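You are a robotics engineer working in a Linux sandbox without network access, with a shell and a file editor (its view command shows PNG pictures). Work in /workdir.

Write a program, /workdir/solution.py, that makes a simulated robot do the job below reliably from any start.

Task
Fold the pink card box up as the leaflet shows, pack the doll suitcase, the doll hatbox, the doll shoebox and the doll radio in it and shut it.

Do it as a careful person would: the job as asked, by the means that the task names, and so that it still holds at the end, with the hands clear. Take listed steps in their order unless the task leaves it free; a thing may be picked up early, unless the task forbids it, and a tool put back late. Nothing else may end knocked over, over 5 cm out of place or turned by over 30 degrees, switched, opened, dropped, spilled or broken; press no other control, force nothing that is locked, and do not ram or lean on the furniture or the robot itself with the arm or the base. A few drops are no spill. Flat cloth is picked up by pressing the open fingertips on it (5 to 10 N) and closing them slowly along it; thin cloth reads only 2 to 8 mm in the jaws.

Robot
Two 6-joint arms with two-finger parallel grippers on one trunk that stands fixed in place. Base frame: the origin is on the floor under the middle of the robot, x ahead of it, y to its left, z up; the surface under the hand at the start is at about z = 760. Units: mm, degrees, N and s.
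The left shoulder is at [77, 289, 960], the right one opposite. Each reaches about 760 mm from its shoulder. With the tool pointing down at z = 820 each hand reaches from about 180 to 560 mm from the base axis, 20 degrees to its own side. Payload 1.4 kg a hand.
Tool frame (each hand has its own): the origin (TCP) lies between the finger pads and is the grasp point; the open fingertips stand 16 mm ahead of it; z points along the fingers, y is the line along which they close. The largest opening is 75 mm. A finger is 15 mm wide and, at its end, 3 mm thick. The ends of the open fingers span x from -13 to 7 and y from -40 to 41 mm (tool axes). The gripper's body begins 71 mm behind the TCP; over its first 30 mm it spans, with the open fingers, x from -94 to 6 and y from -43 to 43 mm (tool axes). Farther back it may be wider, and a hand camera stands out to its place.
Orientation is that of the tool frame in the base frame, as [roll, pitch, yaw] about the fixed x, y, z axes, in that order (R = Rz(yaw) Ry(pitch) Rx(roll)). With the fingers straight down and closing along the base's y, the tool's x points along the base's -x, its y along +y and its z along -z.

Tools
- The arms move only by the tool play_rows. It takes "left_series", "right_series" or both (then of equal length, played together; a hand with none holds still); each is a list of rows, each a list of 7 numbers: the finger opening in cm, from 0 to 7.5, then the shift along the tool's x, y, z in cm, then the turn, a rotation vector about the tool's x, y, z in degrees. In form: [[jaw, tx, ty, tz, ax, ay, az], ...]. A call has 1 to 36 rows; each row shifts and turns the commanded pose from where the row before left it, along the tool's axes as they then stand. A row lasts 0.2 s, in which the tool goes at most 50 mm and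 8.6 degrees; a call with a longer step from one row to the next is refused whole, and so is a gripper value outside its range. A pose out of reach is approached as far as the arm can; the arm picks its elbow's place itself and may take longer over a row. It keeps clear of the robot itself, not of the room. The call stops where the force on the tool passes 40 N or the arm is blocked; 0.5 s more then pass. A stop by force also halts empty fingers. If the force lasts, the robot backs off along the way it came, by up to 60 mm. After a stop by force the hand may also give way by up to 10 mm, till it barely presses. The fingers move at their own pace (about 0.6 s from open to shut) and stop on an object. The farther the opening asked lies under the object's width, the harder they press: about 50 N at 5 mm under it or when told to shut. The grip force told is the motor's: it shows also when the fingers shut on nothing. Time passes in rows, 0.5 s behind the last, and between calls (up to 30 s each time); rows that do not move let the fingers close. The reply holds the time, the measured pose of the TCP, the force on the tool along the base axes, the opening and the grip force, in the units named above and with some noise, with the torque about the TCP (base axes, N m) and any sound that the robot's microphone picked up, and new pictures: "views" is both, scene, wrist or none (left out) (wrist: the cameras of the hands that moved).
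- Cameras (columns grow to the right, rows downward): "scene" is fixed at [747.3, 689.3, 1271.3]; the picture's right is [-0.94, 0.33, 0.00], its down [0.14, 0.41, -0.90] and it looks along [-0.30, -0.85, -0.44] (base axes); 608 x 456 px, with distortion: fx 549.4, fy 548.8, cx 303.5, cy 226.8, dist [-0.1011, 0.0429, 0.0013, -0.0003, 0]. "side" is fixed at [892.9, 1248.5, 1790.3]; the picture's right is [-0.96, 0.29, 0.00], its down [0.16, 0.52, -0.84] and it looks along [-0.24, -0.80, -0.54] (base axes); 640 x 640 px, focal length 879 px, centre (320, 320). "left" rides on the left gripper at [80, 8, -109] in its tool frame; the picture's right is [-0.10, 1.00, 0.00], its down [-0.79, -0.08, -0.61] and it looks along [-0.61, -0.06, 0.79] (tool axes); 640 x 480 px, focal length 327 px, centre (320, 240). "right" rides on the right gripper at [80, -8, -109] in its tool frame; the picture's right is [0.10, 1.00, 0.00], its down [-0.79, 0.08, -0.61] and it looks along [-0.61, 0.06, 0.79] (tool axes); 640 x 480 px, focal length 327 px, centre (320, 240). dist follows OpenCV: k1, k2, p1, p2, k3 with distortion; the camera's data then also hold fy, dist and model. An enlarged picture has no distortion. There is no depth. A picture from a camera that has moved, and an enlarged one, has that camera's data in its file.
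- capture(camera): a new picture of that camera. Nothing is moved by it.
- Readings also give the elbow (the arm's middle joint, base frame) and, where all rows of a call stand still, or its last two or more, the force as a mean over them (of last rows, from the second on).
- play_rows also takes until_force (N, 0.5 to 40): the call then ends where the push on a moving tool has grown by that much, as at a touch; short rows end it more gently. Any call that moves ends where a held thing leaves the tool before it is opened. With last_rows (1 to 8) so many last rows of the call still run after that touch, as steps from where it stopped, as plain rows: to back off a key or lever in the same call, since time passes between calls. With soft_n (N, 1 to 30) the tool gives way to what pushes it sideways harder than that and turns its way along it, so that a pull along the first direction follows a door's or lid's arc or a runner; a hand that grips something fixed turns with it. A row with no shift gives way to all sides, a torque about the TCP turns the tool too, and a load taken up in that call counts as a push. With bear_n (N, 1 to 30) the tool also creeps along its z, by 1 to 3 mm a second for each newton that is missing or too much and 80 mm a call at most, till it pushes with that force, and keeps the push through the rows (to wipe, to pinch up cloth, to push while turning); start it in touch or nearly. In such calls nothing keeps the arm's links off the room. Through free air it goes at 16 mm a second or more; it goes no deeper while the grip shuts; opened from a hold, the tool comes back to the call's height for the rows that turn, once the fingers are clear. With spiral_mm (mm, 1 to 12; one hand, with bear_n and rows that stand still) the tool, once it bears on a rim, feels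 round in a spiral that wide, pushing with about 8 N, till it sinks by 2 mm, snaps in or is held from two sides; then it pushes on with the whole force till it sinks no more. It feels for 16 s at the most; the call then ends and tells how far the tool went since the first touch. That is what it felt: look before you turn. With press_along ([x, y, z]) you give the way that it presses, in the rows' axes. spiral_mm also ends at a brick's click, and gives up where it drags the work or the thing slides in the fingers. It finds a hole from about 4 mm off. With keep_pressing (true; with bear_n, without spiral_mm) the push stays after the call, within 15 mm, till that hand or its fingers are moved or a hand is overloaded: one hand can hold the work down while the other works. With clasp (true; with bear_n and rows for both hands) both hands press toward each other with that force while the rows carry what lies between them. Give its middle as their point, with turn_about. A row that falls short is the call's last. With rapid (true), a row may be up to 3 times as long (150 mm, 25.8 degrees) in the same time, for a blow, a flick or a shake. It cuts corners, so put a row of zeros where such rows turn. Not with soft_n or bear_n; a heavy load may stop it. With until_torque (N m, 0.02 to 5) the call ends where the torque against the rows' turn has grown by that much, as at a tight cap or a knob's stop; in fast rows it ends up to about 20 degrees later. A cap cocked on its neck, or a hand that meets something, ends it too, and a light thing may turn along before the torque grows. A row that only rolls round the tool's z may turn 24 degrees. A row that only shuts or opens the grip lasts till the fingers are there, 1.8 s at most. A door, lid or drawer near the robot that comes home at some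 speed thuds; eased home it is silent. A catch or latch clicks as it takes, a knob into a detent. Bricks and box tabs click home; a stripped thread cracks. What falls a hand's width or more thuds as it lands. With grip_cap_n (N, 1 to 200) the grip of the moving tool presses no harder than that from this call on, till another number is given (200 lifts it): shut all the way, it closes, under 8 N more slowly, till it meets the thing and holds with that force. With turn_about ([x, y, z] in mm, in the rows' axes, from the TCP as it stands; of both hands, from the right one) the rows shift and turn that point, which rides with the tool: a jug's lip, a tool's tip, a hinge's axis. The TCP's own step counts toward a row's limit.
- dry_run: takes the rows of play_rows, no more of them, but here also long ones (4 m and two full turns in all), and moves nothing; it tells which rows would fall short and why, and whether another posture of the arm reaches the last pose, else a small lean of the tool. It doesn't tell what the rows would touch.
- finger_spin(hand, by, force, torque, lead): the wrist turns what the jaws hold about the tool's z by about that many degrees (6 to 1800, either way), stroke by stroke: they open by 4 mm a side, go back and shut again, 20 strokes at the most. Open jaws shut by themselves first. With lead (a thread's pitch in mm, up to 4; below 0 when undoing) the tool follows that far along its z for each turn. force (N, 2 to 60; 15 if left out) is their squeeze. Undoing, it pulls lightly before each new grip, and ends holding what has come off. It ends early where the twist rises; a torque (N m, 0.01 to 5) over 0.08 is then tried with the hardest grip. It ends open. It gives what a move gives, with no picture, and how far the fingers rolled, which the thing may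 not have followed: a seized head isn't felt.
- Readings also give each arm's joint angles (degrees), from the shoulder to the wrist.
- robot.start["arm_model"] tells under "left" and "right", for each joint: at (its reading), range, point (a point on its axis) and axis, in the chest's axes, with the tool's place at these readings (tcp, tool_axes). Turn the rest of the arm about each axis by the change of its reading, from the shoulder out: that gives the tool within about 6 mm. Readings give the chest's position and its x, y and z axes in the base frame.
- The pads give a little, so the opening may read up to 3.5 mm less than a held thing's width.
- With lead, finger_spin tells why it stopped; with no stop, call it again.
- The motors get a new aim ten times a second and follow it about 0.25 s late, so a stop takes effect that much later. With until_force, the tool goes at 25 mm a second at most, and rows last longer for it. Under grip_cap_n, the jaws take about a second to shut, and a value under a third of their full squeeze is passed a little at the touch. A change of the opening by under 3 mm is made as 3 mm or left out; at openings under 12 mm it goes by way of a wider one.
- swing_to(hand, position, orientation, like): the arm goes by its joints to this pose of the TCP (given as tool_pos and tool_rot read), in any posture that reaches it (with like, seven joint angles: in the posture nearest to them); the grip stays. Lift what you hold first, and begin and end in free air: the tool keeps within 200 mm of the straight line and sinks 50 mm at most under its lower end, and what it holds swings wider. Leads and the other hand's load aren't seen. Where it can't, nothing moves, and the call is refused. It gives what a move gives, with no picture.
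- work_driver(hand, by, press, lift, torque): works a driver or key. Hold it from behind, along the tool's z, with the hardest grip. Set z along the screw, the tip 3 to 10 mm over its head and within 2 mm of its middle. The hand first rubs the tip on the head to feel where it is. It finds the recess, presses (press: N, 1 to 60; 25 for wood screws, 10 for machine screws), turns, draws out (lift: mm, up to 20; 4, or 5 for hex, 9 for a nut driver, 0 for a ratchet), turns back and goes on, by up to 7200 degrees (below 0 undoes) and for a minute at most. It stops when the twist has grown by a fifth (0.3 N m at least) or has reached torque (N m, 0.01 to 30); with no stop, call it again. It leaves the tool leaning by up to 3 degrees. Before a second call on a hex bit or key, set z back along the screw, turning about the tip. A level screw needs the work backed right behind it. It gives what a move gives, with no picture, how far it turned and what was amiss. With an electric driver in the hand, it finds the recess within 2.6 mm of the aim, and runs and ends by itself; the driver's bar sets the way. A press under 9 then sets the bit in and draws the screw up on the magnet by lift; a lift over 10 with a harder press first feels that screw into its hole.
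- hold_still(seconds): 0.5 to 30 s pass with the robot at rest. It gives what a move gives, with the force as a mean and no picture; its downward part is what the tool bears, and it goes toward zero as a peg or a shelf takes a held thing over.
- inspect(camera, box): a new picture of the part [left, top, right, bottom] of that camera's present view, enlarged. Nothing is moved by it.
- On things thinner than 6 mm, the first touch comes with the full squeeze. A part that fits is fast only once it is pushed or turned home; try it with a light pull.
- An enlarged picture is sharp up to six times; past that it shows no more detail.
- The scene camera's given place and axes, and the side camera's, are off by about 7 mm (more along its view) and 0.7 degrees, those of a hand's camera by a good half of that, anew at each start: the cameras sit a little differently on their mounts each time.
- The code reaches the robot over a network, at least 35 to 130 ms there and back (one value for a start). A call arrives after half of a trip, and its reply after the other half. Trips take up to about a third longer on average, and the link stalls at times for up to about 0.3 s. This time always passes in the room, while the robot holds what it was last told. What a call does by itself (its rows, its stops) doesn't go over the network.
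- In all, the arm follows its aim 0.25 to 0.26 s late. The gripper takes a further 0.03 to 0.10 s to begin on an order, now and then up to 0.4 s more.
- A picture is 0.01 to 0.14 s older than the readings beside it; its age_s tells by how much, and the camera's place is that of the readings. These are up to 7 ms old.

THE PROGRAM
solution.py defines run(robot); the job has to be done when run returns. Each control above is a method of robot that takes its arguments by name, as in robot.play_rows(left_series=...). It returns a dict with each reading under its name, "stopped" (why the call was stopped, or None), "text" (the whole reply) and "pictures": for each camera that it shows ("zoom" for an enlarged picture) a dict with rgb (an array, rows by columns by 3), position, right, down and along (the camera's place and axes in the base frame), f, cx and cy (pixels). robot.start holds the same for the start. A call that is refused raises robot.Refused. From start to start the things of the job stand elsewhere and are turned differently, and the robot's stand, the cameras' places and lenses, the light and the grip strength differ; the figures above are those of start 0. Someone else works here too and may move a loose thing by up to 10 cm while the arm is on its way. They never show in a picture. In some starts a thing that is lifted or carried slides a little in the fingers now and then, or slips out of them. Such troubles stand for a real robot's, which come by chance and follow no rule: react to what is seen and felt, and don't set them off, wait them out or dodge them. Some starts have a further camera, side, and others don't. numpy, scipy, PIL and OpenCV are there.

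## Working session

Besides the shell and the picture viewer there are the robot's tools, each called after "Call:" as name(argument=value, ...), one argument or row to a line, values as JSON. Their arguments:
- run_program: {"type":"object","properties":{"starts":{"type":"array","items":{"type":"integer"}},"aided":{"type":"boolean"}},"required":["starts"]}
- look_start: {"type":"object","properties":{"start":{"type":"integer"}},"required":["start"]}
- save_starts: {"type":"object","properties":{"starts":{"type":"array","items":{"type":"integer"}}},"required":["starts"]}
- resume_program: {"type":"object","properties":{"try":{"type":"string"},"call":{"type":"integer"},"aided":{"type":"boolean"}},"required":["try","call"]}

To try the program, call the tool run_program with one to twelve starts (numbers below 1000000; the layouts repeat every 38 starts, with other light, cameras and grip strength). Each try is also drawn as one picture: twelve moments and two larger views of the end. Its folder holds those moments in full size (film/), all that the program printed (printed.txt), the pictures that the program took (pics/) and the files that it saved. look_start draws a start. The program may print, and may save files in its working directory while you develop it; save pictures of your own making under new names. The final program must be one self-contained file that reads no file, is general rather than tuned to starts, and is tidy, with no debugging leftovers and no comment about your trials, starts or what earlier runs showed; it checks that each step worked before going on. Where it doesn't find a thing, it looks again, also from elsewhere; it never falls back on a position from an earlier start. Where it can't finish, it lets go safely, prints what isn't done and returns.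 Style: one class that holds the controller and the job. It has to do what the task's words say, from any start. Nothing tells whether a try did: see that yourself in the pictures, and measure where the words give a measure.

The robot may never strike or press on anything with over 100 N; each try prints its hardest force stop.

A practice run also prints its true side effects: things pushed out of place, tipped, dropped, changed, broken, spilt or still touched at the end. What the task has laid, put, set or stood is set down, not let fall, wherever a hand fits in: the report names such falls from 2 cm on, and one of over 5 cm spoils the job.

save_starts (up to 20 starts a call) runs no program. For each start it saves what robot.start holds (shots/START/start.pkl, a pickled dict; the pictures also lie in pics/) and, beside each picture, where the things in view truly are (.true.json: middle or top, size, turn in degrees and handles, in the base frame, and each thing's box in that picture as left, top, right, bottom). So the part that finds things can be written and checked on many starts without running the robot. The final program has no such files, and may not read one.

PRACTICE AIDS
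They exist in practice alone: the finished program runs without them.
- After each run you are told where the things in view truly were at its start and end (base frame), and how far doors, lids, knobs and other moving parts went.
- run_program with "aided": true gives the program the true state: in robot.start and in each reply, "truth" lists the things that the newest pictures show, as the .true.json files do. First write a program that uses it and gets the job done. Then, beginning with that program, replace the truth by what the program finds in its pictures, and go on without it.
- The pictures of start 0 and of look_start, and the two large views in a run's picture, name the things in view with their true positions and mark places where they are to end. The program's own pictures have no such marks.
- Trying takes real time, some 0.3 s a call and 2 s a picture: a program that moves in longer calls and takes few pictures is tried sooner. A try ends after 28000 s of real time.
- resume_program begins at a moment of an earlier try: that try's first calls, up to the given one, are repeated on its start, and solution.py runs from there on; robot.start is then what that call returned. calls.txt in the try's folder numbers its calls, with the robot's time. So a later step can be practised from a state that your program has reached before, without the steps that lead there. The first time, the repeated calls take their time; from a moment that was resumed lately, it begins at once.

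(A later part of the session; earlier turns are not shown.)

```bash
cd /workdir/src && cat b_core.py | sed -n 1,420p
```

```text
# The estimate: the box's x, y and yaw; its creases; for each arm the joint offsets, the camera's mount and the
# foot's place; each fixed camera's error; and the play of the joints in the newest picture.
BOX, CREASES = np.arange(3), np.arange(3, 18)
ARM = {'left': np.arange(18, 35), 'right': np.arange(35, 52)}
FIXED = {'scene': np.arange(52, 58), 'side': np.arange(58, 64)}
PLAY = np.arange(64, 70)
PARK = np.array([-10, -22, 92, 75, 90, 0.])
PLAY_SPREAD = np.array([.12, .06, .06, .1, .1, .1])


class GivenUp(Exception):
    """The job can't be finished."""


class Trouble(Exception):
    """A step can't be done."""


class OutOfReach(Trouble):
    """A step can't be done where the box stands."""


class Stopped(Trouble):
    """A move was stopped on its way."""


class Moved(Trouble):
    """A thing isn't where a step was planned for."""


class BoxJob:
    def __init__(self, robot):
        self.robot, self.reply = robot, robot.start
        self.random = np.random.default_rng(0)
        self.x = np.zeros(70)
        spread = np.r_[15, 15, 2, [.2] * 15, ([2] * 6 + [4, 4, 9] + [.5] * 3 + [5, 5, 3, .2, .2]) * 2,
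                       [7, 7, 12, .7, .7, .7] * 2, PLAY_SPREAD]
        self.P = np.diag(spread ** 2)
        self.aim = {hand: forward(hand, self.reading(hand)) for hand in SIDE}
        self.goal = {hand: self.reading(hand) for hand in SIDE}
        self.jaw = {hand: 75.0 for hand in SIDE}
        self.drag = {hand: np.array([.25, .55, .5, .38, .38, .35]) for hand in SIDE}
        self.force = {hand: np.zeros(3) for hand in SIDE}
        self.failed, self.unsure, self.bent = {hand: [] for hand in SIDE}, [], set()
        self.field, self.table, self.hold = distance_field(np.where(AFAR > 310, 300, 0)), None, None
        self.items, self.white, self.fixed, self.fallen, self.clicks = {}, {}, {}, set(), 0

    # ------------------------------------------------------------ where things are

    def reading(self, hand):
        return np.array(self.reply[hand + '_joint angles'], float)[[0, 1, 3, 4, 5, 6]]

    def opening(self, hand):
        return float(self.reply[hand + '_grip_width'])

    def angle(self, name):
        return self.x[CREASES[NUMBER[name]]]

    def angles(self, **changes):
        angles = self.x[CREASES]
        for name, angle in changes.items():
            angles[NUMBER[name]] = angle
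        return angles

    def shape(self, anchor='base', **changes):
        """The panels' frames after these changes of the creases, if one panel stays where it is."""
        (turns, shifts), (old_turns, old_shifts) = panel_frames(self.angles(**changes)), panel_frames(self.angles())
        k = NUMBER[anchor]
        back = old_turns[k] @ turns[k].T
        return back @ turns, (shifts - shifts[k]) @ back.T + old_shifts[k]

    def supposing(self, pose=None, **creases):
        """A stand-in for planning, in which the box has another pose or shape."""
        job = copy(self)
        job.x, job.P, job.items, job.hold = self.x.copy(), self.P.copy(), dict(self.items), None
        job.x[CREASES] = self.angles(**creases)
        job.shift_box(self.x[BOX] if pose is None else pose)
        return job

    def box_frame(self, x=None):
        x = self.x if x is None else x
        return about(Z, x[2]), np.array([x[0], x[1], TABLE])

    def arm_frame(self, hand, x=None):
        """Turn and shift from the frame in which an arm's joints are reckoned to the box frame."""
        x = self.x if x is None else x
        axes, origin = self.box_frame(x)
        error = x[ARM[hand]]
        tilt = turn([*error[15:], 0])
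        return axes.T @ tilt, axes.T @ (arm_foot(hand) - tilt @ arm_foot(hand) + error[12:15] - origin)

    def tool(self, hand, q=None, x=None):
        """The tool's true place and axes in the box frame, at these joint readings."""
        x = self.x if x is None else x
        axes, shift = self.arm_frame(hand, x)
        place, tool = forward(hand, (self.reading(hand) if q is None else q) + x[ARM[hand][:6]])
        return place @ axes.T + shift, axes @ tool

    def point(self, hand, tip):
        """Where a point of the tool is, in the box frame."""
        place, axes = self.tool(hand)
        return place + axes @ tip

    def joints(self, hand, place, tool):
        """The joint readings that put the tool at poses of the box frame, and the room left in reach."""
        axes, shift = self.arm_frame(hand)
        q, room = inverse(hand, (place - shift) @ axes, axes.T @ tool)
        q = q - self.x[ARM[hand][:6]]
        return q, np.minimum(room, joint_room(q))

    def mount(self, hand, x):
        axes, place = MOUNT[hand]
        return axes @ turn(x[ARM[hand][9:12]]), place + axes @ x[ARM[hand][6:9]]

    def camera(self, picture, x):
        """A picture's camera in the box frame."""
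        name = picture['name']
        if name in SIDE:
            place, tool = self.tool(name, picture['joints'][name] + x[PLAY], x)
            axes, offset = self.mount(name, x)
            return tool @ axes, place + tool @ offset
        (axes, place), (box, origin) = picture['told'], self.box_frame(x)
        return box.T @ axes @ turn(x[FIXED[name][3:]]), box.T @ (place + axes @ x[FIXED[name][:3]] - origin)

    def arm_balls(self, hand, q, opening):
        """Centres (box frame) and radii of the balls that outline an arm."""
        axes, shift = self.arm_frame(hand)
        place, tool, points, directions = chain(hand, q + self.x[ARM[hand][:6]])
        balls, (links, radii) = hand_balls(round(opening)), link_balls(points, directions, SIDE[hand])
        centres = np.concatenate([place[..., None, :] + balls[:, :3] @ np.swapaxes(tool, -1, -2), links], -2)
        return centres @ axes.T + shift, np.r_[balls[:, 3], radii]

    # ------------------------------------------------------------ seeing

    def shoot(self, name, box=None):
        if box is None:
            return self.develop(name, self.robot.capture(camera=name)['pictures'][name])
        return self.develop(name, self.robot.inspect(camera=name, box=[int(v) for v in box])['pictures']['zoom'])

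    def develop(self, name, picture):
        image = cv2.GaussianBlur(picture['rgb'].astype(np.float32), (0, 0), .6)
        if name not in self.white:
            self.white[name] = white_of(image)
        return dict(picture, name=name, image=np.float32(image / self.white[name]), told=told_camera(picture),
                    joints={hand: self.reading(hand) for hand in SIDE},
                    openings={hand: self.opening(hand) for hand in SIDE})

    def arm_mask(self, picture, x):
        """The pixels that the arms may cover."""
        axes, eye = self.camera(picture, x)
        mask = np.zeros(picture['rgb'].shape[:2], np.uint8)
        for hand in SIDE:
            q, opening = picture['joints'][hand], picture['openings'][hand]
            place, tool = self.tool(hand, q, x)
            own = hand == picture['name']
            for side in (1, -1):
                seen = (finger_points(side, opening) @ tool.T + place - eye) @ axes
                for piece in np.concatenate([seen[:-1], seen[1:]], 1):
                    if piece[:, 2].min() > 10:
                        cv2.fillConvexPoly(mask, cv2.convexHull(np.int32(project(picture, piece))), 1)
            centres, radii = self.arm_balls(hand, q, opening)
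            for centre, radius in zip((centres - eye) @ axes, radii):
                if radius > 0 and centre[2] > 2 * radius and not (own and radius > 15):
                    cv2.circle(mask, np.int32(project(picture, centre)).tolist(),
                               int(1.3 * radius * picture['f'] / centre[2]), 1, -1)
        return cv2.dilate(mask, np.ones((9, 9), np.uint8))

    def view(self, picture):
        """A picture with its camera in the base frame, the pixels that the arms leave free and those of the card."""
        (axes, eye), (box, origin) = self.camera(picture, self.x), self.box_frame()
        view = SimpleNamespace(picture=picture, image=picture['image'], axes=box @ axes, eye=origin + box @ eye,
                               free=self.arm_mask(picture, self.x) == 0)
        return varied(view, card=grown(silhouette(view, card_points(self.shape()) @ box.T + origin, CARD[:, 0]), 3))

    def card_cover(self, views, pose, angles):
        return cover(views, in_room(np.array([pose]), card_points(panel_frames(angles)))[0], CARD[:, 0])

    def find_box(self, pictures):
        """Finds the box anywhere on the table. Gives its likeliest pose, the likeliest that is turned the other
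        way round, and the area of card that bears them out."""
        views = [self.view(picture) for picture in pictures]
        masks = [card_colour(view.image) for view in views]
        votes = ndimage.gaussian_filter(matches(views, masks) ** 2, 12)
        spot, angles = GROUND[np.unravel_index(votes.argmax(), votes.shape)], self.angles()
        views = [weighed(view, 2 * mask - 1, spot, 4) for view, mask in zip(views, masks)]
        starts = [np.r_[(spot - about(Z, yaw) @ card_points(self.shape()).mean(0))[:2], yaw] for yaw in range(0, 360, 30)]
        fits = [climb(lambda pose: self.card_cover(views, pose, angles), start, [24, 24, 12], 1) for start in starts]
        fits = sorted((climb(lambda pose: self.card_cover(views, pose, angles), pose, [6, 6, 3], 2) for _, pose in fits),
                      key=lambda fit: -fit[0])
        area, best = fits[0]
        return [best] + [pose for _, pose in fits if cos(pose[2] - best[2]) < 0][:1], area

    def settle(self, poses, pictures):
        """Studies pictures with the box near each of some poses in turn, and keeps the estimate that fits them best,
        if it fits several of each hand's."""
        trials = []
        for job in map(self.supposing, poses):
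            job.forget(BOX, [15, 15, 2])
            order = sorted(pictures, key=lambda picture: (picture['name'] in FIXED, job.card_shown(picture)), reverse=True)
            scores = [job.study(picture, 3) for picture in order]
            scores = [score or job.study(picture, 3) for score, picture in zip(scores, order)]
            trials.append((sum(scores), job, [picture['name'] for score, picture in zip(scores, order) if score > 60]))
        self.trace('settle', [(round(a), j.x[BOX], ''.join(n[0] for n in names)) for a, j, names in trials])
        _, job, fitted = max(trials, key=lambda trial: trial[0])
        if min(map(fitted.count, SIDE)) < 3:
            return False
        self.x, self.P = job.x, job.P
        return True

    def find_items(self, names, pictures):
        """Finds items by their colours and sizes, and tells whether all are there. Things that lie together are preferred."""
        views, scores = [self.view(picture) for picture in pictures], {}
        for name in names:
            votes = matches(views, [grown(tint(view.image, ITEMS[name][1], view.card), 3, -3) > 0 for view in views])
            scores[name] = ndimage.gaussian_filter(votes, 2) - 2 * ndimage.gaussian_filter(votes, 9)
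        company = sum(grown(score.clip(0), 28) for score in scores.values())
        company *= self.table is None or self.field[..., 5] > 0
        spots = {name: GROUND[np.unravel_index((score * company).argmax(), score.shape)] for name, score in scores.items()}
        return all([self.fit_item(name, views, np.r_[spot[:2], 0, 4]) for name, spot in spots.items()])

    def screened(self, view, place):
        """The pixels of a view that show panels nearer than a place of the base frame."""
        (turns, shifts), (axes, origin) = self.shape(), self.box_frame()
        sides = ((((np.array([view.eye, place]) - origin) @ axes)[:, None] - shifts) * turns[:, :, 2]).sum(-1)
        nearer = (sides.prod(0) < 0)[CARD[:, 0].astype(int)]
        return silhouette(view, in_room(self.x[None, BOX], card_points((turns, shifts))[nearer])[0], CARD[nearer, 0])

    def fit_item(self, name, views, pose, reach=45):
        """Fits an item to its colour and to the edges of its top near a pose, and tells whether it is there."""
        middle, shown = np.r_[pose[:2], TABLE + pose[3] + 9], []
        around = middle + reach * np.array([[cos(a), sin(a), z] for a in range(0, 360, 30) for z in (-.3, .3)])
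        for view in views:
            strength = grown(tint(view.image, ITEMS[name][1], view.card) * silhouette(view, around, 0 * around[:, 0]), -1, 1)
            coloured = strength > .55 * grown(strength, -1).max()
            blobs = cv2.findContours(np.uint8(grown(coloured, 6)), cv2.RETR_EXTERNAL, cv2.CHAIN_APPROX_SIMPLE)[0]
            if blobs:
                coloured &= cv2.fillPoly(0 * np.uint8(coloured), [max(blobs, key=cv2.contourArea)], 1) > 0
                filled = cv2.fillConvexPoly(0 * np.uint8(coloured), cv2.convexHull(np.int32(np.argwhere(coloured)[:, ::-1])), 1)
                view = varied(view, free=view.free & ~self.screened(view, middle))
                light = np.log(view.image + 25)
                edges = np.minimum(np.linalg.norm(grown(light, 1) - grown(light, -1), axis=2), .2) * view.free
                edges = cv2.GaussianBlur(edges, (0, 0), view.picture['f'] / np.linalg.norm(view.eye - middle))
                shown.append(varied(weighed(view, 1.4 * filled - .4, middle, 1), edges=edges))
        if max((view.weights.clip(0).sum() for view in shown), default=0) < 400:
            return False

        def score(place):
            points = item_points(name, np.r_[place, pose[3]])
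            return cover(shown, points, 0 * points[:, 0]) - 3 * np.linalg.norm(place[:2] - pose[:2]) - 150 * abs(sin(place[2] - pose[2])) + \
                sum(5000 * sample(view.edges, project(view.picture, (points[None, 1::2] - view.eye) @ view.axes)).mean() for view in shown)

        start = max((np.r_[pose[:2] + step, 0] for step in product(np.arange(25 - reach, reach - 24, 10), repeat=2)), key=score)
        _, place = max((climb(score, start + yaw * Z, [8, 8, 16], 3) for yaw in pose[2] + np.arange(-45, 91, 45)), key=lambda fit: fit[0])
        self.items[name] = np.r_[place[:2], pose[2] + (name != 'hatbox') * ((place[2] - pose[2] + 90) % 180 - 90), pose[3]]
        return True

    def find_wires(self, pictures):
        """The cells of the ground where many of some enlarged pictures show a thin bright line on an even ground."""
        count = np.zeros((*GROUND.shape[:2], 2))
        for view in map(self.view, pictures):
            light, free = np.log(cv2.GaussianBlur(view.image.mean(2), (0, 0), .7) + 25), view.free & (grown(view.card, 4) == 0)
            ridges, ground = cv2.GaussianBlur(light - grown(light, -3, 3), (0, 0), 1), grown(light, -3, 6, -3)
            lines = free & (ridges > .02 + 1.5 * np.median(ridges)) & (grown(ground, 6) - grown(ground, -6) < .11)
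            count += lookup(view, np.dstack([free, free * grown(lines, 7)]), GROUND + 4 * Z)
        return (count[..., 1] > .35 * count[..., 0] + 1) & (GROUND[..., 0] > BEAM[1, 0])

    def map_room(self, pictures, wires):
        """Finds the bare table top around the flat blank, and how high the things on it may reach."""
        views, blank = [self.view(picture) for picture in pictures], in_room(self.x[None, BOX], card_points(self.shape()))[0]
        layers, marks = [], []
        for view in views:
            light = np.log(cv2.GaussianBlur(view.image, (0, 0), .8) + 25)
            card = grown(view.card * card_colour(view.image), 4)
            busy = (np.linalg.norm(grown(light, 1) - grown(light, -1), axis=2) > .13) | (np.ptp(light, axis=2) > .22)
            layers.append(np.dstack([view.free, view.free * grown(busy & view.free & (card == 0), 9, -9, 2)]))
            grey = light.mean(2)
            seen, mark = np.moveaxis(lookup(view, np.dstack([view.free, grown(grey, 2) - grown(grey, -2)]), GROUND + 2 * Z), -1, 0)
            marks.append(np.ma.array(mark - np.percentile(mark[seen > .99], 30), mask=seen <= .99))
        heights, solid = 0, True
        for z in range(0, 280, 10):
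            count = cv2.GaussianBlur(sum(lookup(view, layer, GROUND + z * Z) for view, layer in zip(views, layers)), (0, 0), 1)
            solid = solid & (count[..., 1] > .7 * count[..., 0] - .3)
            heights = np.where(solid, 1.1 * z + 22, heights)
        card = np.zeros(heights.shape)
        card[cells(blank[:, :2])] = 1
        card = grown(card, 4, -4)
        heights = np.maximum(grown(heights * (card == 0), 4, -4) * grown(heights > 0, 4, -6, 2), 12 * grown(wires, 4)) * (card == 0)
        items = np.min([np.linalg.norm(GROUND[..., :2] - pose[:2], axis=-1) for pose in self.items.values()], 0)
        self.heights = np.min([heights, 12 + 4 * np.maximum(items - 80, 0), np.where(AFAR > 310, 330, 70)], 0)
        self.field = distance_field(self.heights)
        edges = np.ma.median(np.ma.array(marks), 0).filled(1)
        marked = (grown(ndimage.gaussian_filter(edges, .7) > .02, -1, 1) > 0) | (edges > .07)
        patches = ndimage.label(grown(~marked & (grown(card, 3) == 0), -2, 2))[0]
        beside = in_room(self.x[None, BOX], np.array([(x, y, 0) for x in (-180, 180) for y in range(-40, 260, 10)], float))[0]
        bare = np.isin(patches, patches[cells(beside[:, :2])]) & (patches > 0)
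        self.table = inside((bare | (grown(card, 5) > 0)) & (heights == 0))

    def edge_marks(self, picture, x, reach, mask):
        """Finds the card's cut edges near where the estimate x puts them."""
        *found, seen = edge_pixels(picture, *self.camera(picture, x), panel_frames(x[CREASES]), EDGES, mask == 0)
        if not seen.any():
            return None
        k, (flat, at, along, across) = EDGES[seen, 0].astype(int), (part[seen] for part in found)
        steps = np.arange(-reach - 4, reach + 4.01, .5)
        grid = at[:, None] + steps[:, None] * across[:, None]
        colour = sum(sample(picture['image'], grid + j * along[:, None]) for j in (-1, 0, 1)) / 3
        pink = colour[..., 0] - colour[..., 1]
        fall, inside = pink[:, 6:-10] - pink[:, 10:-6], pink[:, 2:-14]
        good = (inside > .14 * colour[:, 2:-14, 0]) & (inside > 14) & \
               (np.minimum(pink[:, 11:-5], pink[:, 13:-3]) < .72 * inside) & (sample(mask, grid)[:, 12:-4] == 0)
        score = np.where(good, fall / np.maximum(inside, 1), 0)
        peak = (score >= np.roll(score, 1, 1)) & (score > np.roll(score, -1, 1)) & (score > .16)
        peak[:, [0, -1]] = False
        weight = np.where(peak, np.minimum(score, .4) * np.exp(-.5 * (steps[8:-8] / (.8 * reach)) ** 2), 0)
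        found, best = weight.max(1) > 0, np.clip(weight.argmax(1), 1, fall.shape[1] - 2)
        a, b, c = (fall[np.arange(len(k)), best + j] for j in (-1, 0, 1))
        offset = steps[8:-8][best] + .5 * np.clip(.5 * (a - c) / np.minimum(a - 2 * b + c, -1e-6), -1, 1)
        return dict(panel=k[found], flat=flat[found], across=across[found], sought=k,
                    pixel=(at + offset[:, None] * across)[found])

    def edge_misses(self, picture, x, marks):
        """How far the estimate x misses the marks, in pixels, and how that changes with x."""
        axes, eye = self.camera(picture, x)
        turns, shifts = panel_frames(x[CREASES])
        k = marks['panel']
        points = apply(turns[k], marks['flat']) + shifts[k]

        def miss(p):
            return ((project(picture, (p - eye) @ axes) - marks['pixel']) * marks['across']).sum(1)

        misses = miss(points)
        slope = np.stack([miss(points + .01 * e) - misses for e in (X, Y, Z)], 1) / .01
        by_camera = -np.c_[slope, np.radians(np.cross(points - eye, slope))]
        name = picture['name']
        free = np.r_[BOX, ARM[name], PLAY] if name in SIDE else np.r_[BOX, FIXED[name]]
        J = np.zeros((len(k), len(x)))
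        for i in free:
            moved_axes, moved_eye = self.camera(picture, x + .01 * (np.arange(len(x)) == i))
            change = moved_axes @ axes.T
            J[:, i] = by_camera @ np.r_[moved_eye - eye, np.degrees(change[[2, 0, 1], [1, 2, 0]])] / .01
        for j, (_, point, axis, *_) in enumerate(PANELS.values()):
            swing = np.cross(turns[j] @ axis, points - turns[j] @ point - shifts[j])
            J[:, CREASES[j]] = np.radians((slope * swing).sum(1)) * CARRIED[k, j]
        return misses, J

    def fit(self, picture, x, reaches, mask):
        """Fits the estimate to a picture, beginning at x. Gives a score, the estimate, its information and the marks."""
        known = np.linalg.inv(self.P)
        for reach in reaches:
            marks = self.edge_marks(picture, x, reach, mask)
            if marks is None or len(marks['panel']) < 8:
                return -np.inf, x, known, None
            misses, J = self.edge_misses(picture, x, marks)
            for scale in np.maximum(.6, reach / np.array([3, 5, 7, 9])):
                weight = .25 / (1 + (misses / scale) ** 2) ** 2 / scale ** 2
                information = known + J.T * weight @ J
                step = -np.linalg.solve(information, J.T @ (weight * misses) + known @ (x - self.x))
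                x, misses = x + step, misses + J @ step
        marks['misses'] = misses
        return np.exp(-misses ** 2).sum() - (x - self.x) @ known @ (x - self.x), x, information, marks

    def guesses(self, picture, mask, count):
        """Those of many draws from the estimate's spread that put the card's edges nearest to a picture's."""
        turns, shifts = frames = self.shape()
        flat, _, _, across, seen = edge_pixels(picture, *self.camera(picture, self.x), frames, EDGES, mask == 0)
        k, edges = EDGES[seen, 0].astype(int), card_edges(picture['image'], 6) * (mask == 0)
        points = apply(turns[k], flat[seen]) + shifts[k]
        draws = self.random.multivariate_normal(self.x, 1.5 * self.P, 400)
        axes, eyes = map(np.array, zip(*(self.camera(picture, x) for x in draws)))
        scores = edge_strength(edges, project(picture, (points - eyes[:, None]) @ axes), across[seen]).sum(1)
        return list(draws[np.argsort(-scores)[:count]])

    def study(self, picture, guesses=0):
        """Takes a picture's edges into the estimate if enough of them fit, and tells how many did."""
        self.forget(PLAY, PLAY_SPREAD)
        self.x[PLAY] = 0
        mask = self.arm_mask(picture, self.x)
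        starts = [self.x] + (self.guesses(picture, mask, guesses) if guesses else [])
        reaches = (16, 10, 6, 3, 3) if guesses else (10, 6, 3, 3)
        score, x, information, marks = max((self.fit(picture, x, reaches, mask) for x in starts), key=lambda fit: fit[0])
        if marks is None or score < (.52 if guesses else LEASTF) * len(marks['sought']):
            return 0
        self.shift_box(x[BOX])
        self.x, self.P = x, np.linalg.inv(information)
        return score

    def study_fingers(self, hand, pictures):
        """The open fingertips, which stay dark in all of a hand's own pictures, tell where its camera sits."""
        pictures = [picture for picture in pictures if picture['name'] == hand]
        bright = np.sort([picture['rgb'].max(2) for picture in pictures], 0)[-2]
        for side in (1, -1):
            def pixel(x):
                axes, place = self.mount(hand, x)
                return project(pictures[0], ([7, side * (pictures[0]['openings'][hand] / 2 + 1.3), 13.2] - place) @ axes)

            tip = fingertip(bright, pixel(0 * self.x) + [0, 4])
            if tip is not None:
                self.measure(lambda x: pixel(x) - tip, ARM[hand][6:12], .5)

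    def measure(self, miss, free, spread):
        """Takes a measurement into the estimate, unless it is too unlikely."""
        misses = np.atleast_1d(miss(self.x))
        J = np.zeros((len(misses), len(self.x)))
        for i in free:
            J[:, i] = (miss(self.x + .01 * (np.arange(len(self.x)) == i)) - misses) / .01
        expected = J @ self.P @ J.T + spread ** 2 * np.eye(len(misses))
        if misses @ np.linalg.solve(expected, misses) > 12 + 2 * len(misses):
            return False
        gain = self.P @ J.T @ np.linalg.inv(expected)
        self.x, self.P = self.x - gain @ misses, self.P - gain @ expected @ gain.T
        return True

    def forget(self, which, spread):
        self.P[which], self.P[:, which] = 0, 0
        self.P[which, which] = np.square(spread)

    def doubt(self, which, spread):
        self.P[which, which] += np.square(spread)
```

Call:
run_program(
  starts=[39,40,42,43,44,45,46,48,49,51,63,66],
  aided=true,
)

```text
start 39: the program ran to its end; ended at 2519 s after 1626 calls; force stops 1, the hardest at 57 N; side effects: none; picture: runs/080_start39/film.png
truly, at the start (base frame, mm): pink card box middle [334.0, -171.0, 761.0], turned -148.0 degrees; doll suitcase middle [623.0, 40.0, 773.0], turned 140.0 degrees; pink card box inside top [335.0, -172.0, 763.0], turned -148.0 degrees; doll hatbox middle [555.0, 101.0, 773.0], turned 136.0 degrees; doll shoebox middle [563.0, -22.0, 773.0], turned 129.0 degrees; doll radio middle [497.0, 42.0, 772.0], turned 142.0 degrees; pink card box left front ear middle [385.0, -24.0, 761.0], turned to -0.0 degrees (shut 90.0, open 0.0); pink card box front wall middle [283.0, -89.0, 761.0], turned to -0.0 degrees (shut 90.0, open 0.0); pink card box inner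 wall middle [255.0, -43.0, 761.0], turned to -0.0 degrees (shut 90.0, open 0.0); pink card box wall top middle [269.0, -66.0, 761.0], turned to -0.0 degrees (shut 90.0, open 0.0); pink card box right side middle [231.0, -234.0, 761.0], turned to 0.0 degrees (shut 90.0, open 0.0); pink card box right front ear middle [180.0, -151.0, 761.0], turned to -0.0 degrees (shut 90.0, open 0.0); pink card box back wall middle [384.0, -252.0, 761.0], turned to -0.0 degrees (shut 90.0, open 0.0); pink card box left side middle [436.0, -107.0, 761.0], turned to 0.0 degrees (shut 90.0, open 0.0); pink card box right back ear middle [281.0, -315.0, 761.0], turned to 0.0 degrees (shut 90.0, open 0.0); pink card box left back ear middle [486.0, -188.0, 761.0], turned to 0.0 degrees (shut 90.0, open 0.0)
truly, at the end (base frame, mm): pink card box middle [350.0, -175.0, 761.0], turned 169.0 degrees; doll suitcase middle [397.0, -168.0, 772.0], turned 105.0 degrees; pink card box inside top [350.0, -177.0, 763.0], turned 169.0 degrees; doll hatbox middle [309.0, -137.0, 772.0], turned 24.0 degrees; doll shoebox middle [295.0, -185.0, 772.0], turned 66.0 degrees; doll radio middle [388.0, -221.0, 771.0], turned 9.0 degrees; red dress doll right leg middle [275.0, -545.0, 858.0], turned to 66.0 degrees (shut 0.0, open 90.0); red dress doll left leg middle [278.0, -544.0, 837.0], turned to 25.0 degrees (shut 0.0, open 90.0); pink card box back wall middle [337.0, -246.0, 786.0], turned to 87.5 degrees (shut 90.0, open 0.0); red dress doll middle [285.0, -579.0, 858.0], turned -141.0 degrees; pink card box right back ear middle [270.0, -230.0, 785.0], turned to 89.5 degrees (shut 90.0, open 0.0); toy swing middle [283.0, -565.0, 865.0], turned -125.0 degrees; pink card box lid middle [349.0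, -182.0, 807.0], turned to 94.7 degrees (shut 90.0, open 0.0); red dress doll head middle [288.0, -599.0, 870.0], turned to 0.3 degrees (shut 0.0, open 50.0); swing seat middle [280.0, -554.0, 829.0], turned to 5.1 degrees (shut 0.0, open 45.0); pink card box left back ear middle [406.0, -255.0, 785.0], turned to 89.5 degrees (shut 90.0, open 0.0)
truly, parts that move: pink card box left front ear turns from 90 (shut) to 0 (open) degrees: -0 at the start, -78.9 to 172 on the way, 89.6 at the end; pink card box front wall turns from 90 (shut) to 0 (open) degrees: -0 at the start, -0 to 90.8 on the way, 89.5 at the end; pink card box inner wall turns from 90 (shut) to 0 (open) degrees: -0 at the start, -0 to 110.1 on the way, 97.9 at the end; pink card box wall top turns from 90 (shut) to 0 (open) degrees: -0 at the start, -0 to 97.2 on the way, 81.2 at the end; pink card box right side turns from 90 (shut) to 0 (open) degrees: 0 at the start, 0 to 159.5 on the way, 91.5 at the end; pink card box right front ear turns from 90 (shut) to 0 (open) degrees: -0 at the start, -74 to 172 on the way, 89.6 at the end; pink card box back wall turns from 90 (shut) to 0 (open) degrees: -0 at the start, -2 to 90.6 on the way, 87.5 at the end; pink card box left side turns from 90 (shut) to 0 (open) degrees: 0 at the start, 0 to 161.3 on the way, 90.7 at the end
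the left arm was stopped: stopped in row 4 (right hand): the force on the tool passed its limit at 57 N (the readings are from after the stop); the commanded pose is now the measured one
the box has no place where the arms reach it
the box has no place where the arms reach it
the box has no place where the arms reach it
the box has no place where the arms reach it
the box is folded, packed and shut
t=2519 real 3849 cpu 799

start 40: the program ran to its end; ended at 1672 s after 1100 calls; force stops 0; side effects: none; picture: runs/080_start40/film.png
truly, at the start (base frame, mm): pink card box middle [350.0, -290.0, 761.0], turned -108.0 degrees; doll suitcase middle [606.0, -34.0, 773.0], turned 121.0 degrees; pink card box inside top [352.0, -290.0, 763.0], turned -108.0 degrees; doll hatbox middle [562.0, 46.0, 773.0], turned 117.0 degrees; doll shoebox middle [530.0, -73.0, 773.0], turned 110.0 degrees; doll radio middle [488.0, 10.0, 772.0], turned 123.0 degrees; pink card box front wall middle [259.0, -261.0, 761.0], turned to -0.0 degrees (shut 90.0, open 0.0); pink card box wall top middle [233.0, -252.0, 761.0], turned to -0.0 degrees (shut 90.0, open 0.0); pink card box inner wall middle [207.0, -244.0, 761.0], turned to 0.0 degrees (shut 90.0, open 0.0); pink card box right side middle [314.0, -405.0, 761.0], turned to 0.0 degrees (shut 90.0, open 0.0); pink card box right front ear middle [221.0, -375.0, 761.0], turned to -0.0 degrees (shut 90.0, open 0.0); pink card box back wall middle [441.0, -319.0, 761.0], turned to -0.0 degrees (shut 90.0, open 0.0); pink card box left side middle [387.0, -175.0, 761.0], turned to 0.0 degrees (shut 90.0, open 0.0); pink card box left front ear middle [294.0, -145.0, 761.0], turned to -0.0 degrees (shut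 90.0, open 0.0); pink card box right back ear middle [404.0, -433.0, 761.0], turned to 0.0 degrees (shut 90.0, open 0.0); pink card box left back ear middle [477.0, -204.0, 761.0], turned to 0.0 degrees (shut 90.0, open 0.0)
truly, at the end (base frame, mm): pink card box middle [396.0, -186.0, 761.0], turned 139.0 degrees; doll suitcase middle [439.0, -199.0, 772.0], turned 125.0 degrees; pink card box inside top [395.0, -187.0, 763.0], turned 139.0 degrees; doll hatbox middle [372.0, -138.0, 772.0], turned 123.0 degrees; doll shoebox middle [340.0, -193.0, 772.0], turned 144.0 degrees; doll radio middle [392.0, -250.0, 771.0], turned 143.0 degrees; pink card box back wall middle [348.0, -241.0, 786.0], turned to 87.6 degrees (shut 90.0, open 0.0); red dress doll right leg middle [310.0, -580.0, 858.0], turned to 66.0 degrees (shut 0.0, open 90.0); pink card box left back ear middle [404.0, -282.0, 786.0], turned to 90.6 degrees (shut 90.0, open 0.0); pink card box lid middle [391.0, -191.0, 807.0], turned to 94.4 degrees (shut 90.0, open 0.0); red dress doll right arm middle [317.0, -610.0, 876.0], turned to 45.5 degrees (shut 0.0, open 170.0); pink card box right back ear middle [299.0, -192.0, 785.0], turned to 90.1 degrees (shut 90.0, open 0.0); red dress doll left leg middle [314.0, -580.0, 837.0], turned to 25.0 degrees (shut 0.0, open 90.0); red dress doll middle [320.0, -614.0, 858.0], turned -141.0 degrees; toy swing middle [318.0, -601.0, 865.0], turned -125.0 degrees; swing seat middle [315.0, -589.0, 829.0], turned to 5.1 degrees (shut 0.0, open 45.0)
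truly, parts that move: pink card box front wall turns from 90 (shut) to 0 (open) degrees: -0 at the start, -0 to 90.8 on the way, 89.5 at the end; pink card box wall top turns from 90 (shut) to 0 (open) degrees: -0 at the start, -0 to 97.4 on the way, 81 at the end; pink card box inner wall turns from 90 (shut) to 0 (open) degrees: 0 at the start, 0 to 108.5 on the way, 98 at the end; pink card box right side turns from 90 (shut) to 0 (open) degrees: 0 at the start, 0 to 161.5 on the way, 91 at the end; pink card box right front ear turns from 90 (shut) to 0 (open) degrees: -0 at the start, -78.9 to 172 on the way, 89.6 at the end; pink card box back wall turns from 90 (shut) to 0 (open) degrees: -0 at the start, -1.7 to 90.5 on the way, 87.6 at the end; pink card box left side turns from 90 (shut) to 0 (open) degrees: 0 at the start, 0 to 161.8 on the way, 89.4 at the end; pink card box left front ear turns from 90 (shut) to 0 (open) degrees: -0 at the start, -78.9 to 172 on the way, 89.6 at the end
the box isn't as it was
the box is folded, packed and shut
t=1672 real 2584 cpu 353

start 42: the program ran to its end; ended at 1657 s after 1199 calls; force stops 0; side effects: none; picture: runs/080_start42/film.png
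truly, at the start (base frame, mm): pink card box middle [373.0, -109.0, 761.0], turned -152.0 degrees; doll suitcase middle [570.0, 189.0, 773.0], turned -129.0 degrees; pink card box inside top [373.0, -111.0, 763.0], turned -152.0 degrees; doll hatbox middle [511.0, 119.0, 773.0], turned -133.0 degrees; doll shoebox middle [634.0, 131.0, 773.0], turned -140.0 degrees; doll radio middle [571.0, 63.0, 772.0], turned -127.0 degrees; pink card box right front ear middle [220.0, -80.0, 761.0], turned to -0.0 degrees (shut 90.0, open 0.0); pink card box right side middle [266.0, -166.0, 761.0], turned to 0.0 degrees (shut 90.0, open 0.0); pink card box front wall middle [328.0, -25.0, 761.0], turned to -0.0 degrees (shut 90.0, open 0.0); pink card box wall top middle [315.0, -1.0, 761.0], turned to -0.0 degrees (shut 90.0, open 0.0); pink card box inner wall middle [302.0, 23.0, 761.0], turned to -0.0 degrees (shut 90.0, open 0.0); pink card box right back ear middle [311.0, -250.0, 761.0], turned to 0.0 degrees (shut 90.0, open 0.0); pink card box back wall middle [418.0, -194.0, 761.0], turned to -0.0 degrees (shut 90.0, open 0.0); pink card box left front ear middle [433.0, 33.0, 761.0], turned to -0.0 degrees (shut 90.0, open 0.0); pink card box left side middle [479.0, -53.0, 761.0], turned to 0.0 degrees (shut 90.0, open 0.0); pink card box right lid wing middle [364.0, -328.0, 761.0], turned to 0.0 degrees (shut 90.0, open 0.0)
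truly, at the end (base frame, mm): pink card box middle [345.0, -27.0, 761.0], turned -169.0 degrees; doll suitcase middle [298.0, -17.0, 772.0], turned -176.0 degrees; pink card box inside top [345.0, -29.0, 763.0], turned -169.0 degrees; doll hatbox middle [391.0, 10.0, 772.0], turned 8.0 degrees; doll shoebox middle [404.0, -54.0, 772.0], turned -149.0 degrees; doll radio middle [305.0, -65.0, 771.0], turned 179.0 degrees; red dress doll right arm middle [388.0, -468.0, 876.0], turned to 45.5 degrees (shut 0.0, open 170.0); red dress doll right leg middle [381.0, -439.0, 858.0], turned to 66.0 degrees (shut 0.0, open 90.0); red dress doll middle [391.0, -473.0, 858.0], turned -141.0 degrees; red dress doll head middle [394.0, -493.0, 870.0], turned to 0.3 degrees (shut 0.0, open 50.0); red dress doll left leg middle [384.0, -438.0, 837.0], turned to 25.0 degrees (shut 0.0, open 90.0); toy swing middle [389.0, -459.0, 865.0], turned -125.0 degrees; red dress doll left arm middle [375.0, -479.0, 849.0], turned to 44.2 degrees (shut 0.0, open 170.0); swing seat middle [386.0, -448.0, 829.0], turned to 5.1 degrees (shut 0.0, open 45.0); doll shoe middle [178.0, -501.0, 773.0], turned -135.0 degrees; doll shoe middle [168.0, -518.0, 773.0], turned -135.0 degrees
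truly, parts that move: pink card box right front ear turns from 90 (shut) to 0 (open) degrees: -0 at the start, -58.1 to 172 on the way, 89.6 at the end; pink card box right side turns from 90 (shut) to 0 (open) degrees: 0 at the start, 0 to 154.6 on the way, 91.1 at the end; pink card box front wall turns from 90 (shut) to 0 (open) degrees: -0 at the start, -0 to 90.9 on the way, 89.5 at the end; pink card box wall top turns from 90 (shut) to 0 (open) degrees: -0 at the start, -0 to 97.8 on the way, 81 at the end; pink card box inner wall turns from 90 (shut) to 0 (open) degrees: -0 at the start, -0 to 113 on the way, 98 at the end; pink card box right back ear turns from 90 (shut) to 0 (open) degrees: 0 at the start, -49.8 to 172 on the way, 89.5 at the end; pink card box back wall turns from 90 (shut) to 0 (open) degrees: -0 at the start, -2.4 to 90.6 on the way, 87.6 at the end; pink card box left front ear turns from 90 (shut) to 0 (open) degrees: -0 at the start, -78.9 to 172 on the way, 90.1 at the end
the right arm would fall short: row 4 (row 4: the arm would meet the other arm; short by 6.0 mm and 3.0 degrees; no clear posture reaches the last pose from here; it does with the tool turned by [-3.0, 15.0, -1.0] degrees about the base axes)
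the right arm would fall short: row 1, 2, 3 (row 1: the arm would meet the other arm; short by 46.0 mm and 3.0 degrees; another posture of the arm reaches the last pose)
the box is folded, packed and shut
t=1657 real 2581 cpu 339

start 43: the program ran to its end; ended at 1628 s after 1119 calls; force stops 0; side effects: none; picture: runs/080_start43/film.png
truly, at the start (base frame, mm): pink card box middle [416.0, -180.0, 761.0], turned -61.0 degrees; doll suitcase middle [409.0, 121.0, 773.0], turned 2.0 degrees; pink card box inside top [418.0, -179.0, 763.0], turned -61.0 degrees; doll hatbox middle [501.0, 121.0, 773.0], turned -2.0 degrees; doll shoebox middle [413.0, 207.0, 773.0], turned -9.0 degrees; doll radio middle [505.0, 203.0, 772.0], turned 4.0 degrees; pink card box left front ear middle [273.0, -120.0, 761.0], turned to -0.0 degrees (shut 90.0, open 0.0); pink card box left side middle [359.0, -74.0, 761.0], turned to 0.0 degrees (shut 90.0, open 0.0); pink card box front wall middle [332.0, -225.0, 761.0], turned to -0.0 degrees (shut 90.0, open 0.0); pink card box wall top middle [308.0, -238.0, 761.0], turned to -0.0 degrees (shut 90.0, open 0.0); pink card box inner wall middle [285.0, -251.0, 761.0], turned to -0.0 degrees (shut 90.0, open 0.0); pink card box left back ear middle [442.0, -28.0, 761.0], turned to 0.0 degrees (shut 90.0, open 0.0); small white tray middle [457.0, 164.0, 765.0], turned -2.0 degrees; pink card box back wall middle [500.0, -134.0, 761.0], turned to -0.0 degrees (shut 90.0, open 0.0); pink card box right front ear middle [388.0, -332.0, 761.0], turned to -0.0 degrees (shut 90.0, open 0.0); pink card box right side middle [474.0, -286.0, 761.0], turned to 0.0 degrees (shut 90.0, open 0.0)
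truly, at the end (base frame, mm): pink card box middle [386.0, -120.0, 761.0], turned -162.0 degrees; doll suitcase middle [433.0, -128.0, 772.0], turned -47.0 degrees; pink card box inside top [386.0, -121.0, 763.0], turned -162.0 degrees; doll hatbox middle [337.0, -112.0, 772.0], turned -89.0 degrees; doll shoebox middle [362.0, -158.0, 772.0], turned -144.0 degrees; doll radio middle [341.0, -124.0, 790.0], turned -96.0 degrees; pink card box right back ear middle [341.0, -205.0, 785.0], turned to 90.7 degrees (shut 90.0, open 0.0); pink card box right lid wing middle [301.0, -151.0, 792.0], turned to 95.4 degrees (shut 90.0, open 0.0); pink card box right side middle [294.0, -149.0, 786.0], turned to 91.1 degrees (shut 90.0, open 0.0); pink card box back wall middle [408.0, -189.0, 786.0], turned to 87.4 degrees (shut 90.0, open 0.0); pink card box lid middle [388.0, -126.0, 810.0], turned to 92.4 degrees (shut 90.0, open 0.0); pink card box left back ear middle [472.0, -163.0, 785.0], turned to 91.0 degrees (shut 90.0, open 0.0); pink card box right front ear middle [301.0, -75.0, 785.0], turned to 89.6 degrees (shut 90.0, open 0.0); pink card box wall top middle [365.0, -54.0, 810.0], turned to 80.4 degrees (shut 90.0, open 0.0); small white tray middle [460.0, 167.0, 765.0], turned -4.0 degrees; pink card box lid flap middle [367.0, -62.0, 790.0], turned to 87.2 degrees (shut 90.0, open 0.0)
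truly, parts that move: pink card box left front ear turns from 90 (shut) to 0 (open) degrees: -0 at the start, -78.9 to 172 on the way, 89.6 at the end; pink card box left side turns from 90 (shut) to 0 (open) degrees: 0 at the start, 0 to 161.7 on the way, 91.6 at the end; pink card box front wall turns from 90 (shut) to 0 (open) degrees: -0 at the start, -0 to 90.8 on the way, 89.5 at the end; pink card box wall top turns from 90 (shut) to 0 (open) degrees: -0 at the start, -0 to 97.6 on the way, 80.4 at the end; pink card box inner wall turns from 90 (shut) to 0 (open) degrees: -0 at the start, -0 to 111.4 on the way, 98.7 at the end; pink card box left back ear turns from 90 (shut) to 0 (open) degrees: 0 at the start, -78.9 to 172 on the way, 91 at the end; pink card box back wall turns from 90 (shut) to 0 (open) degrees: -0 at the start, -1.1 to 90.9 on the way, 87.4 at the end; pink card box right front ear turns from 90 (shut) to 0 (open) degrees: -0 at the start, -78.9 to 164.4 on the way, 89.6 at the end
the box has no place where the arms reach it
the box is folded, packed and shut
t=1628 real 2524 cpu 373

start 44: the program ran to its end; ended at 2075 s after 1333 calls; force stops 0; side effects: none; picture: runs/080_start44/film.png
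truly, at the start (base frame, mm): pink card box middle [282.0, -191.0, 761.0], turned -137.0 degrees; doll suitcase middle [439.0, 26.0, 773.0], turned -46.0 degrees; pink card box inside top [283.0, -192.0, 763.0], turned -137.0 degrees; doll hatbox middle [501.0, -41.0, 773.0], turned -50.0 degrees; doll shoebox middle [505.0, 82.0, 773.0], turned -57.0 degrees; doll radio middle [564.0, 11.0, 772.0], turned -44.0 degrees; pink card box back wall middle [347.0, -261.0, 761.0], turned to -0.0 degrees (shut 90.0, open 0.0); pink card box left back ear middle [435.0, -179.0, 761.0], turned to 0.0 degrees (shut 90.0, open 0.0); pink card box left side middle [371.0, -109.0, 761.0], turned to 0.0 degrees (shut 90.0, open 0.0); pink card box lid middle [408.0, -328.0, 761.0], turned to -0.0 degrees (shut 90.0, open 0.0); pink card box right back ear middle [258.0, -342.0, 761.0], turned to 0.0 degrees (shut 90.0, open 0.0); pink card box right side middle [193.0, -272.0, 761.0], turned to 0.0 degrees (shut 90.0, open 0.0); pink card box front wall middle [217.0, -120.0, 761.0], turned to -0.0 degrees (shut 90.0, open 0.0); pink card box left lid wing middle [491.0, -255.0, 761.0], turned to 0.0 degrees (shut 90.0, open 0.0); pink card box wall top middle [199.0, -100.0, 761.0], turned to -0.0 degrees (shut 90.0, open 0.0); pink card box left front ear middle [305.0, -37.0, 761.0], turned to -0.0 degrees (shut 90.0, open 0.0)
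truly, at the end (base frame, mm): pink card box middle [292.0, -118.0, 761.0], turned -177.0 degrees; doll suitcase middle [241.0, -145.0, 772.0], turned 84.0 degrees; pink card box inside top [292.0, -120.0, 763.0], turned -177.0 degrees; doll hatbox middle [339.0, -153.0, 772.0], turned -92.0 degrees; doll shoebox middle [340.0, -94.0, 772.0], turned -91.0 degrees; doll radio middle [256.0, -94.0, 771.0], turned 2.0 degrees; red dress doll right leg middle [327.0, -518.0, 858.0], turned to 66.0 degrees (shut 0.0, open 90.0); red dress doll left leg middle [331.0, -519.0, 837.0], turned to 24.9 degrees (shut 0.0, open 90.0); red dress doll middle [329.0, -554.0, 858.0], turned -152.0 degrees; toy swing middle [330.0, -539.0, 865.0], turned -138.0 degrees; red dress doll head middle [328.0, -574.0, 870.0], turned to 0.1 degrees (shut 0.0, open 50.0); swing seat middle [330.0, -529.0, 829.0], turned to 4.6 degrees (shut 0.0, open 45.0); pink card box back wall middle [295.0, -190.0, 786.0], turned to 87.8 degrees (shut 90.0, open 0.0); pink card box right back ear middle [226.0, -188.0, 785.0], turned to 92.4 degrees (shut 90.0, open 0.0); pink card box left back ear middle [364.0, -181.0, 785.0], turned to 92.6 degrees (shut 90.0, open 0.0); pink card box lid middle [292.0, -125.0, 807.0], turned to 94.5 degrees (shut 90.0, open 0.0)
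truly, parts that move: pink card box back wall turns from 90 (shut) to 0 (open) degrees: -0 at the start, -2.8 to 90.6 on the way, 87.8 at the end; pink card box left back ear turns from 90 (shut) to 0 (open) degrees: 0 at the start, -78.9 to 172 on the way, 92.6 at the end; pink card box left side turns from 90 (shut) to 0 (open) degrees: 0 at the start, 0 to 161.6 on the way, 91.6 at the end; pink card box lid turns from 90 (shut) to 0 (open) degrees: -0 at the start, -1.2 to 94.5 on the way, 94.5 at the end; pink card box right back ear turns from 90 (shut) to 0 (open) degrees: 0 at the start, -78.9 to 172 on the way, 92.4 at the end; pink card box right side turns from 90 (shut) to 0 (open) degrees: 0 at the start, 0 to 161.7 on the way, 91 at the end; pink card box front wall turns from 90 (shut) to 0 (open) degrees: -0 at the start, -0 to 90.8 on the way, 89.5 at the end; pink card box left lid wing turns from 90 (shut) to 0 (open) degrees: 0 at the start, 0 to 172 on the way, 93.9 at the end
the box has no place where the arms reach it
the box isn't as it was
the box is folded, packed and shut
t=2075 real 3145 cpu 513

start 45: the program ran to its end; ended at 1769 s after 1176 calls; force stops 0; side effects: none; picture: runs/080_start45/film.png
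truly, at the start (base frame, mm): pink card box middle [313.0, -193.0, 761.0], turned -147.0 degrees; doll suitcase middle [494.0, 13.0, 773.0], turned 49.0 degrees; pink card box inside top [314.0, -195.0, 763.0], turned -147.0 degrees; doll hatbox middle [555.0, 81.0, 773.0], turned 45.0 degrees; doll shoebox middle [432.0, 74.0, 773.0], turned 38.0 degrees; doll radio middle [497.0, 139.0, 772.0], turned 51.0 degrees; pink card box front wall middle [262.0, -112.0, 761.0], turned to -0.0 degrees (shut 90.0, open 0.0); pink card box wall top middle [247.0, -89.0, 761.0], turned to -0.0 degrees (shut 90.0, open 0.0); pink card box inner wall middle [232.0, -67.0, 761.0], turned to 0.0 degrees (shut 90.0, open 0.0); pink card box left front ear middle [362.0, -46.0, 761.0], turned to -0.0 degrees (shut 90.0, open 0.0); pink card box left side middle [415.0, -128.0, 761.0], turned to 0.0 degrees (shut 90.0, open 0.0); pink card box right front ear middle [159.0, -176.0, 761.0], turned to -0.0 degrees (shut 90.0, open 0.0); pink card box back wall middle [364.0, -274.0, 761.0], turned to -0.0 degrees (shut 90.0, open 0.0); pink card box right side middle [211.0, -258.0, 761.0], turned to 0.0 degrees (shut 90.0, open 0.0); pink card box left back ear middle [466.0, -209.0, 761.0], turned to 0.0 degrees (shut 90.0, open 0.0); twist tie middle [510.0, -138.0, 764.0], turned -135.0 degrees
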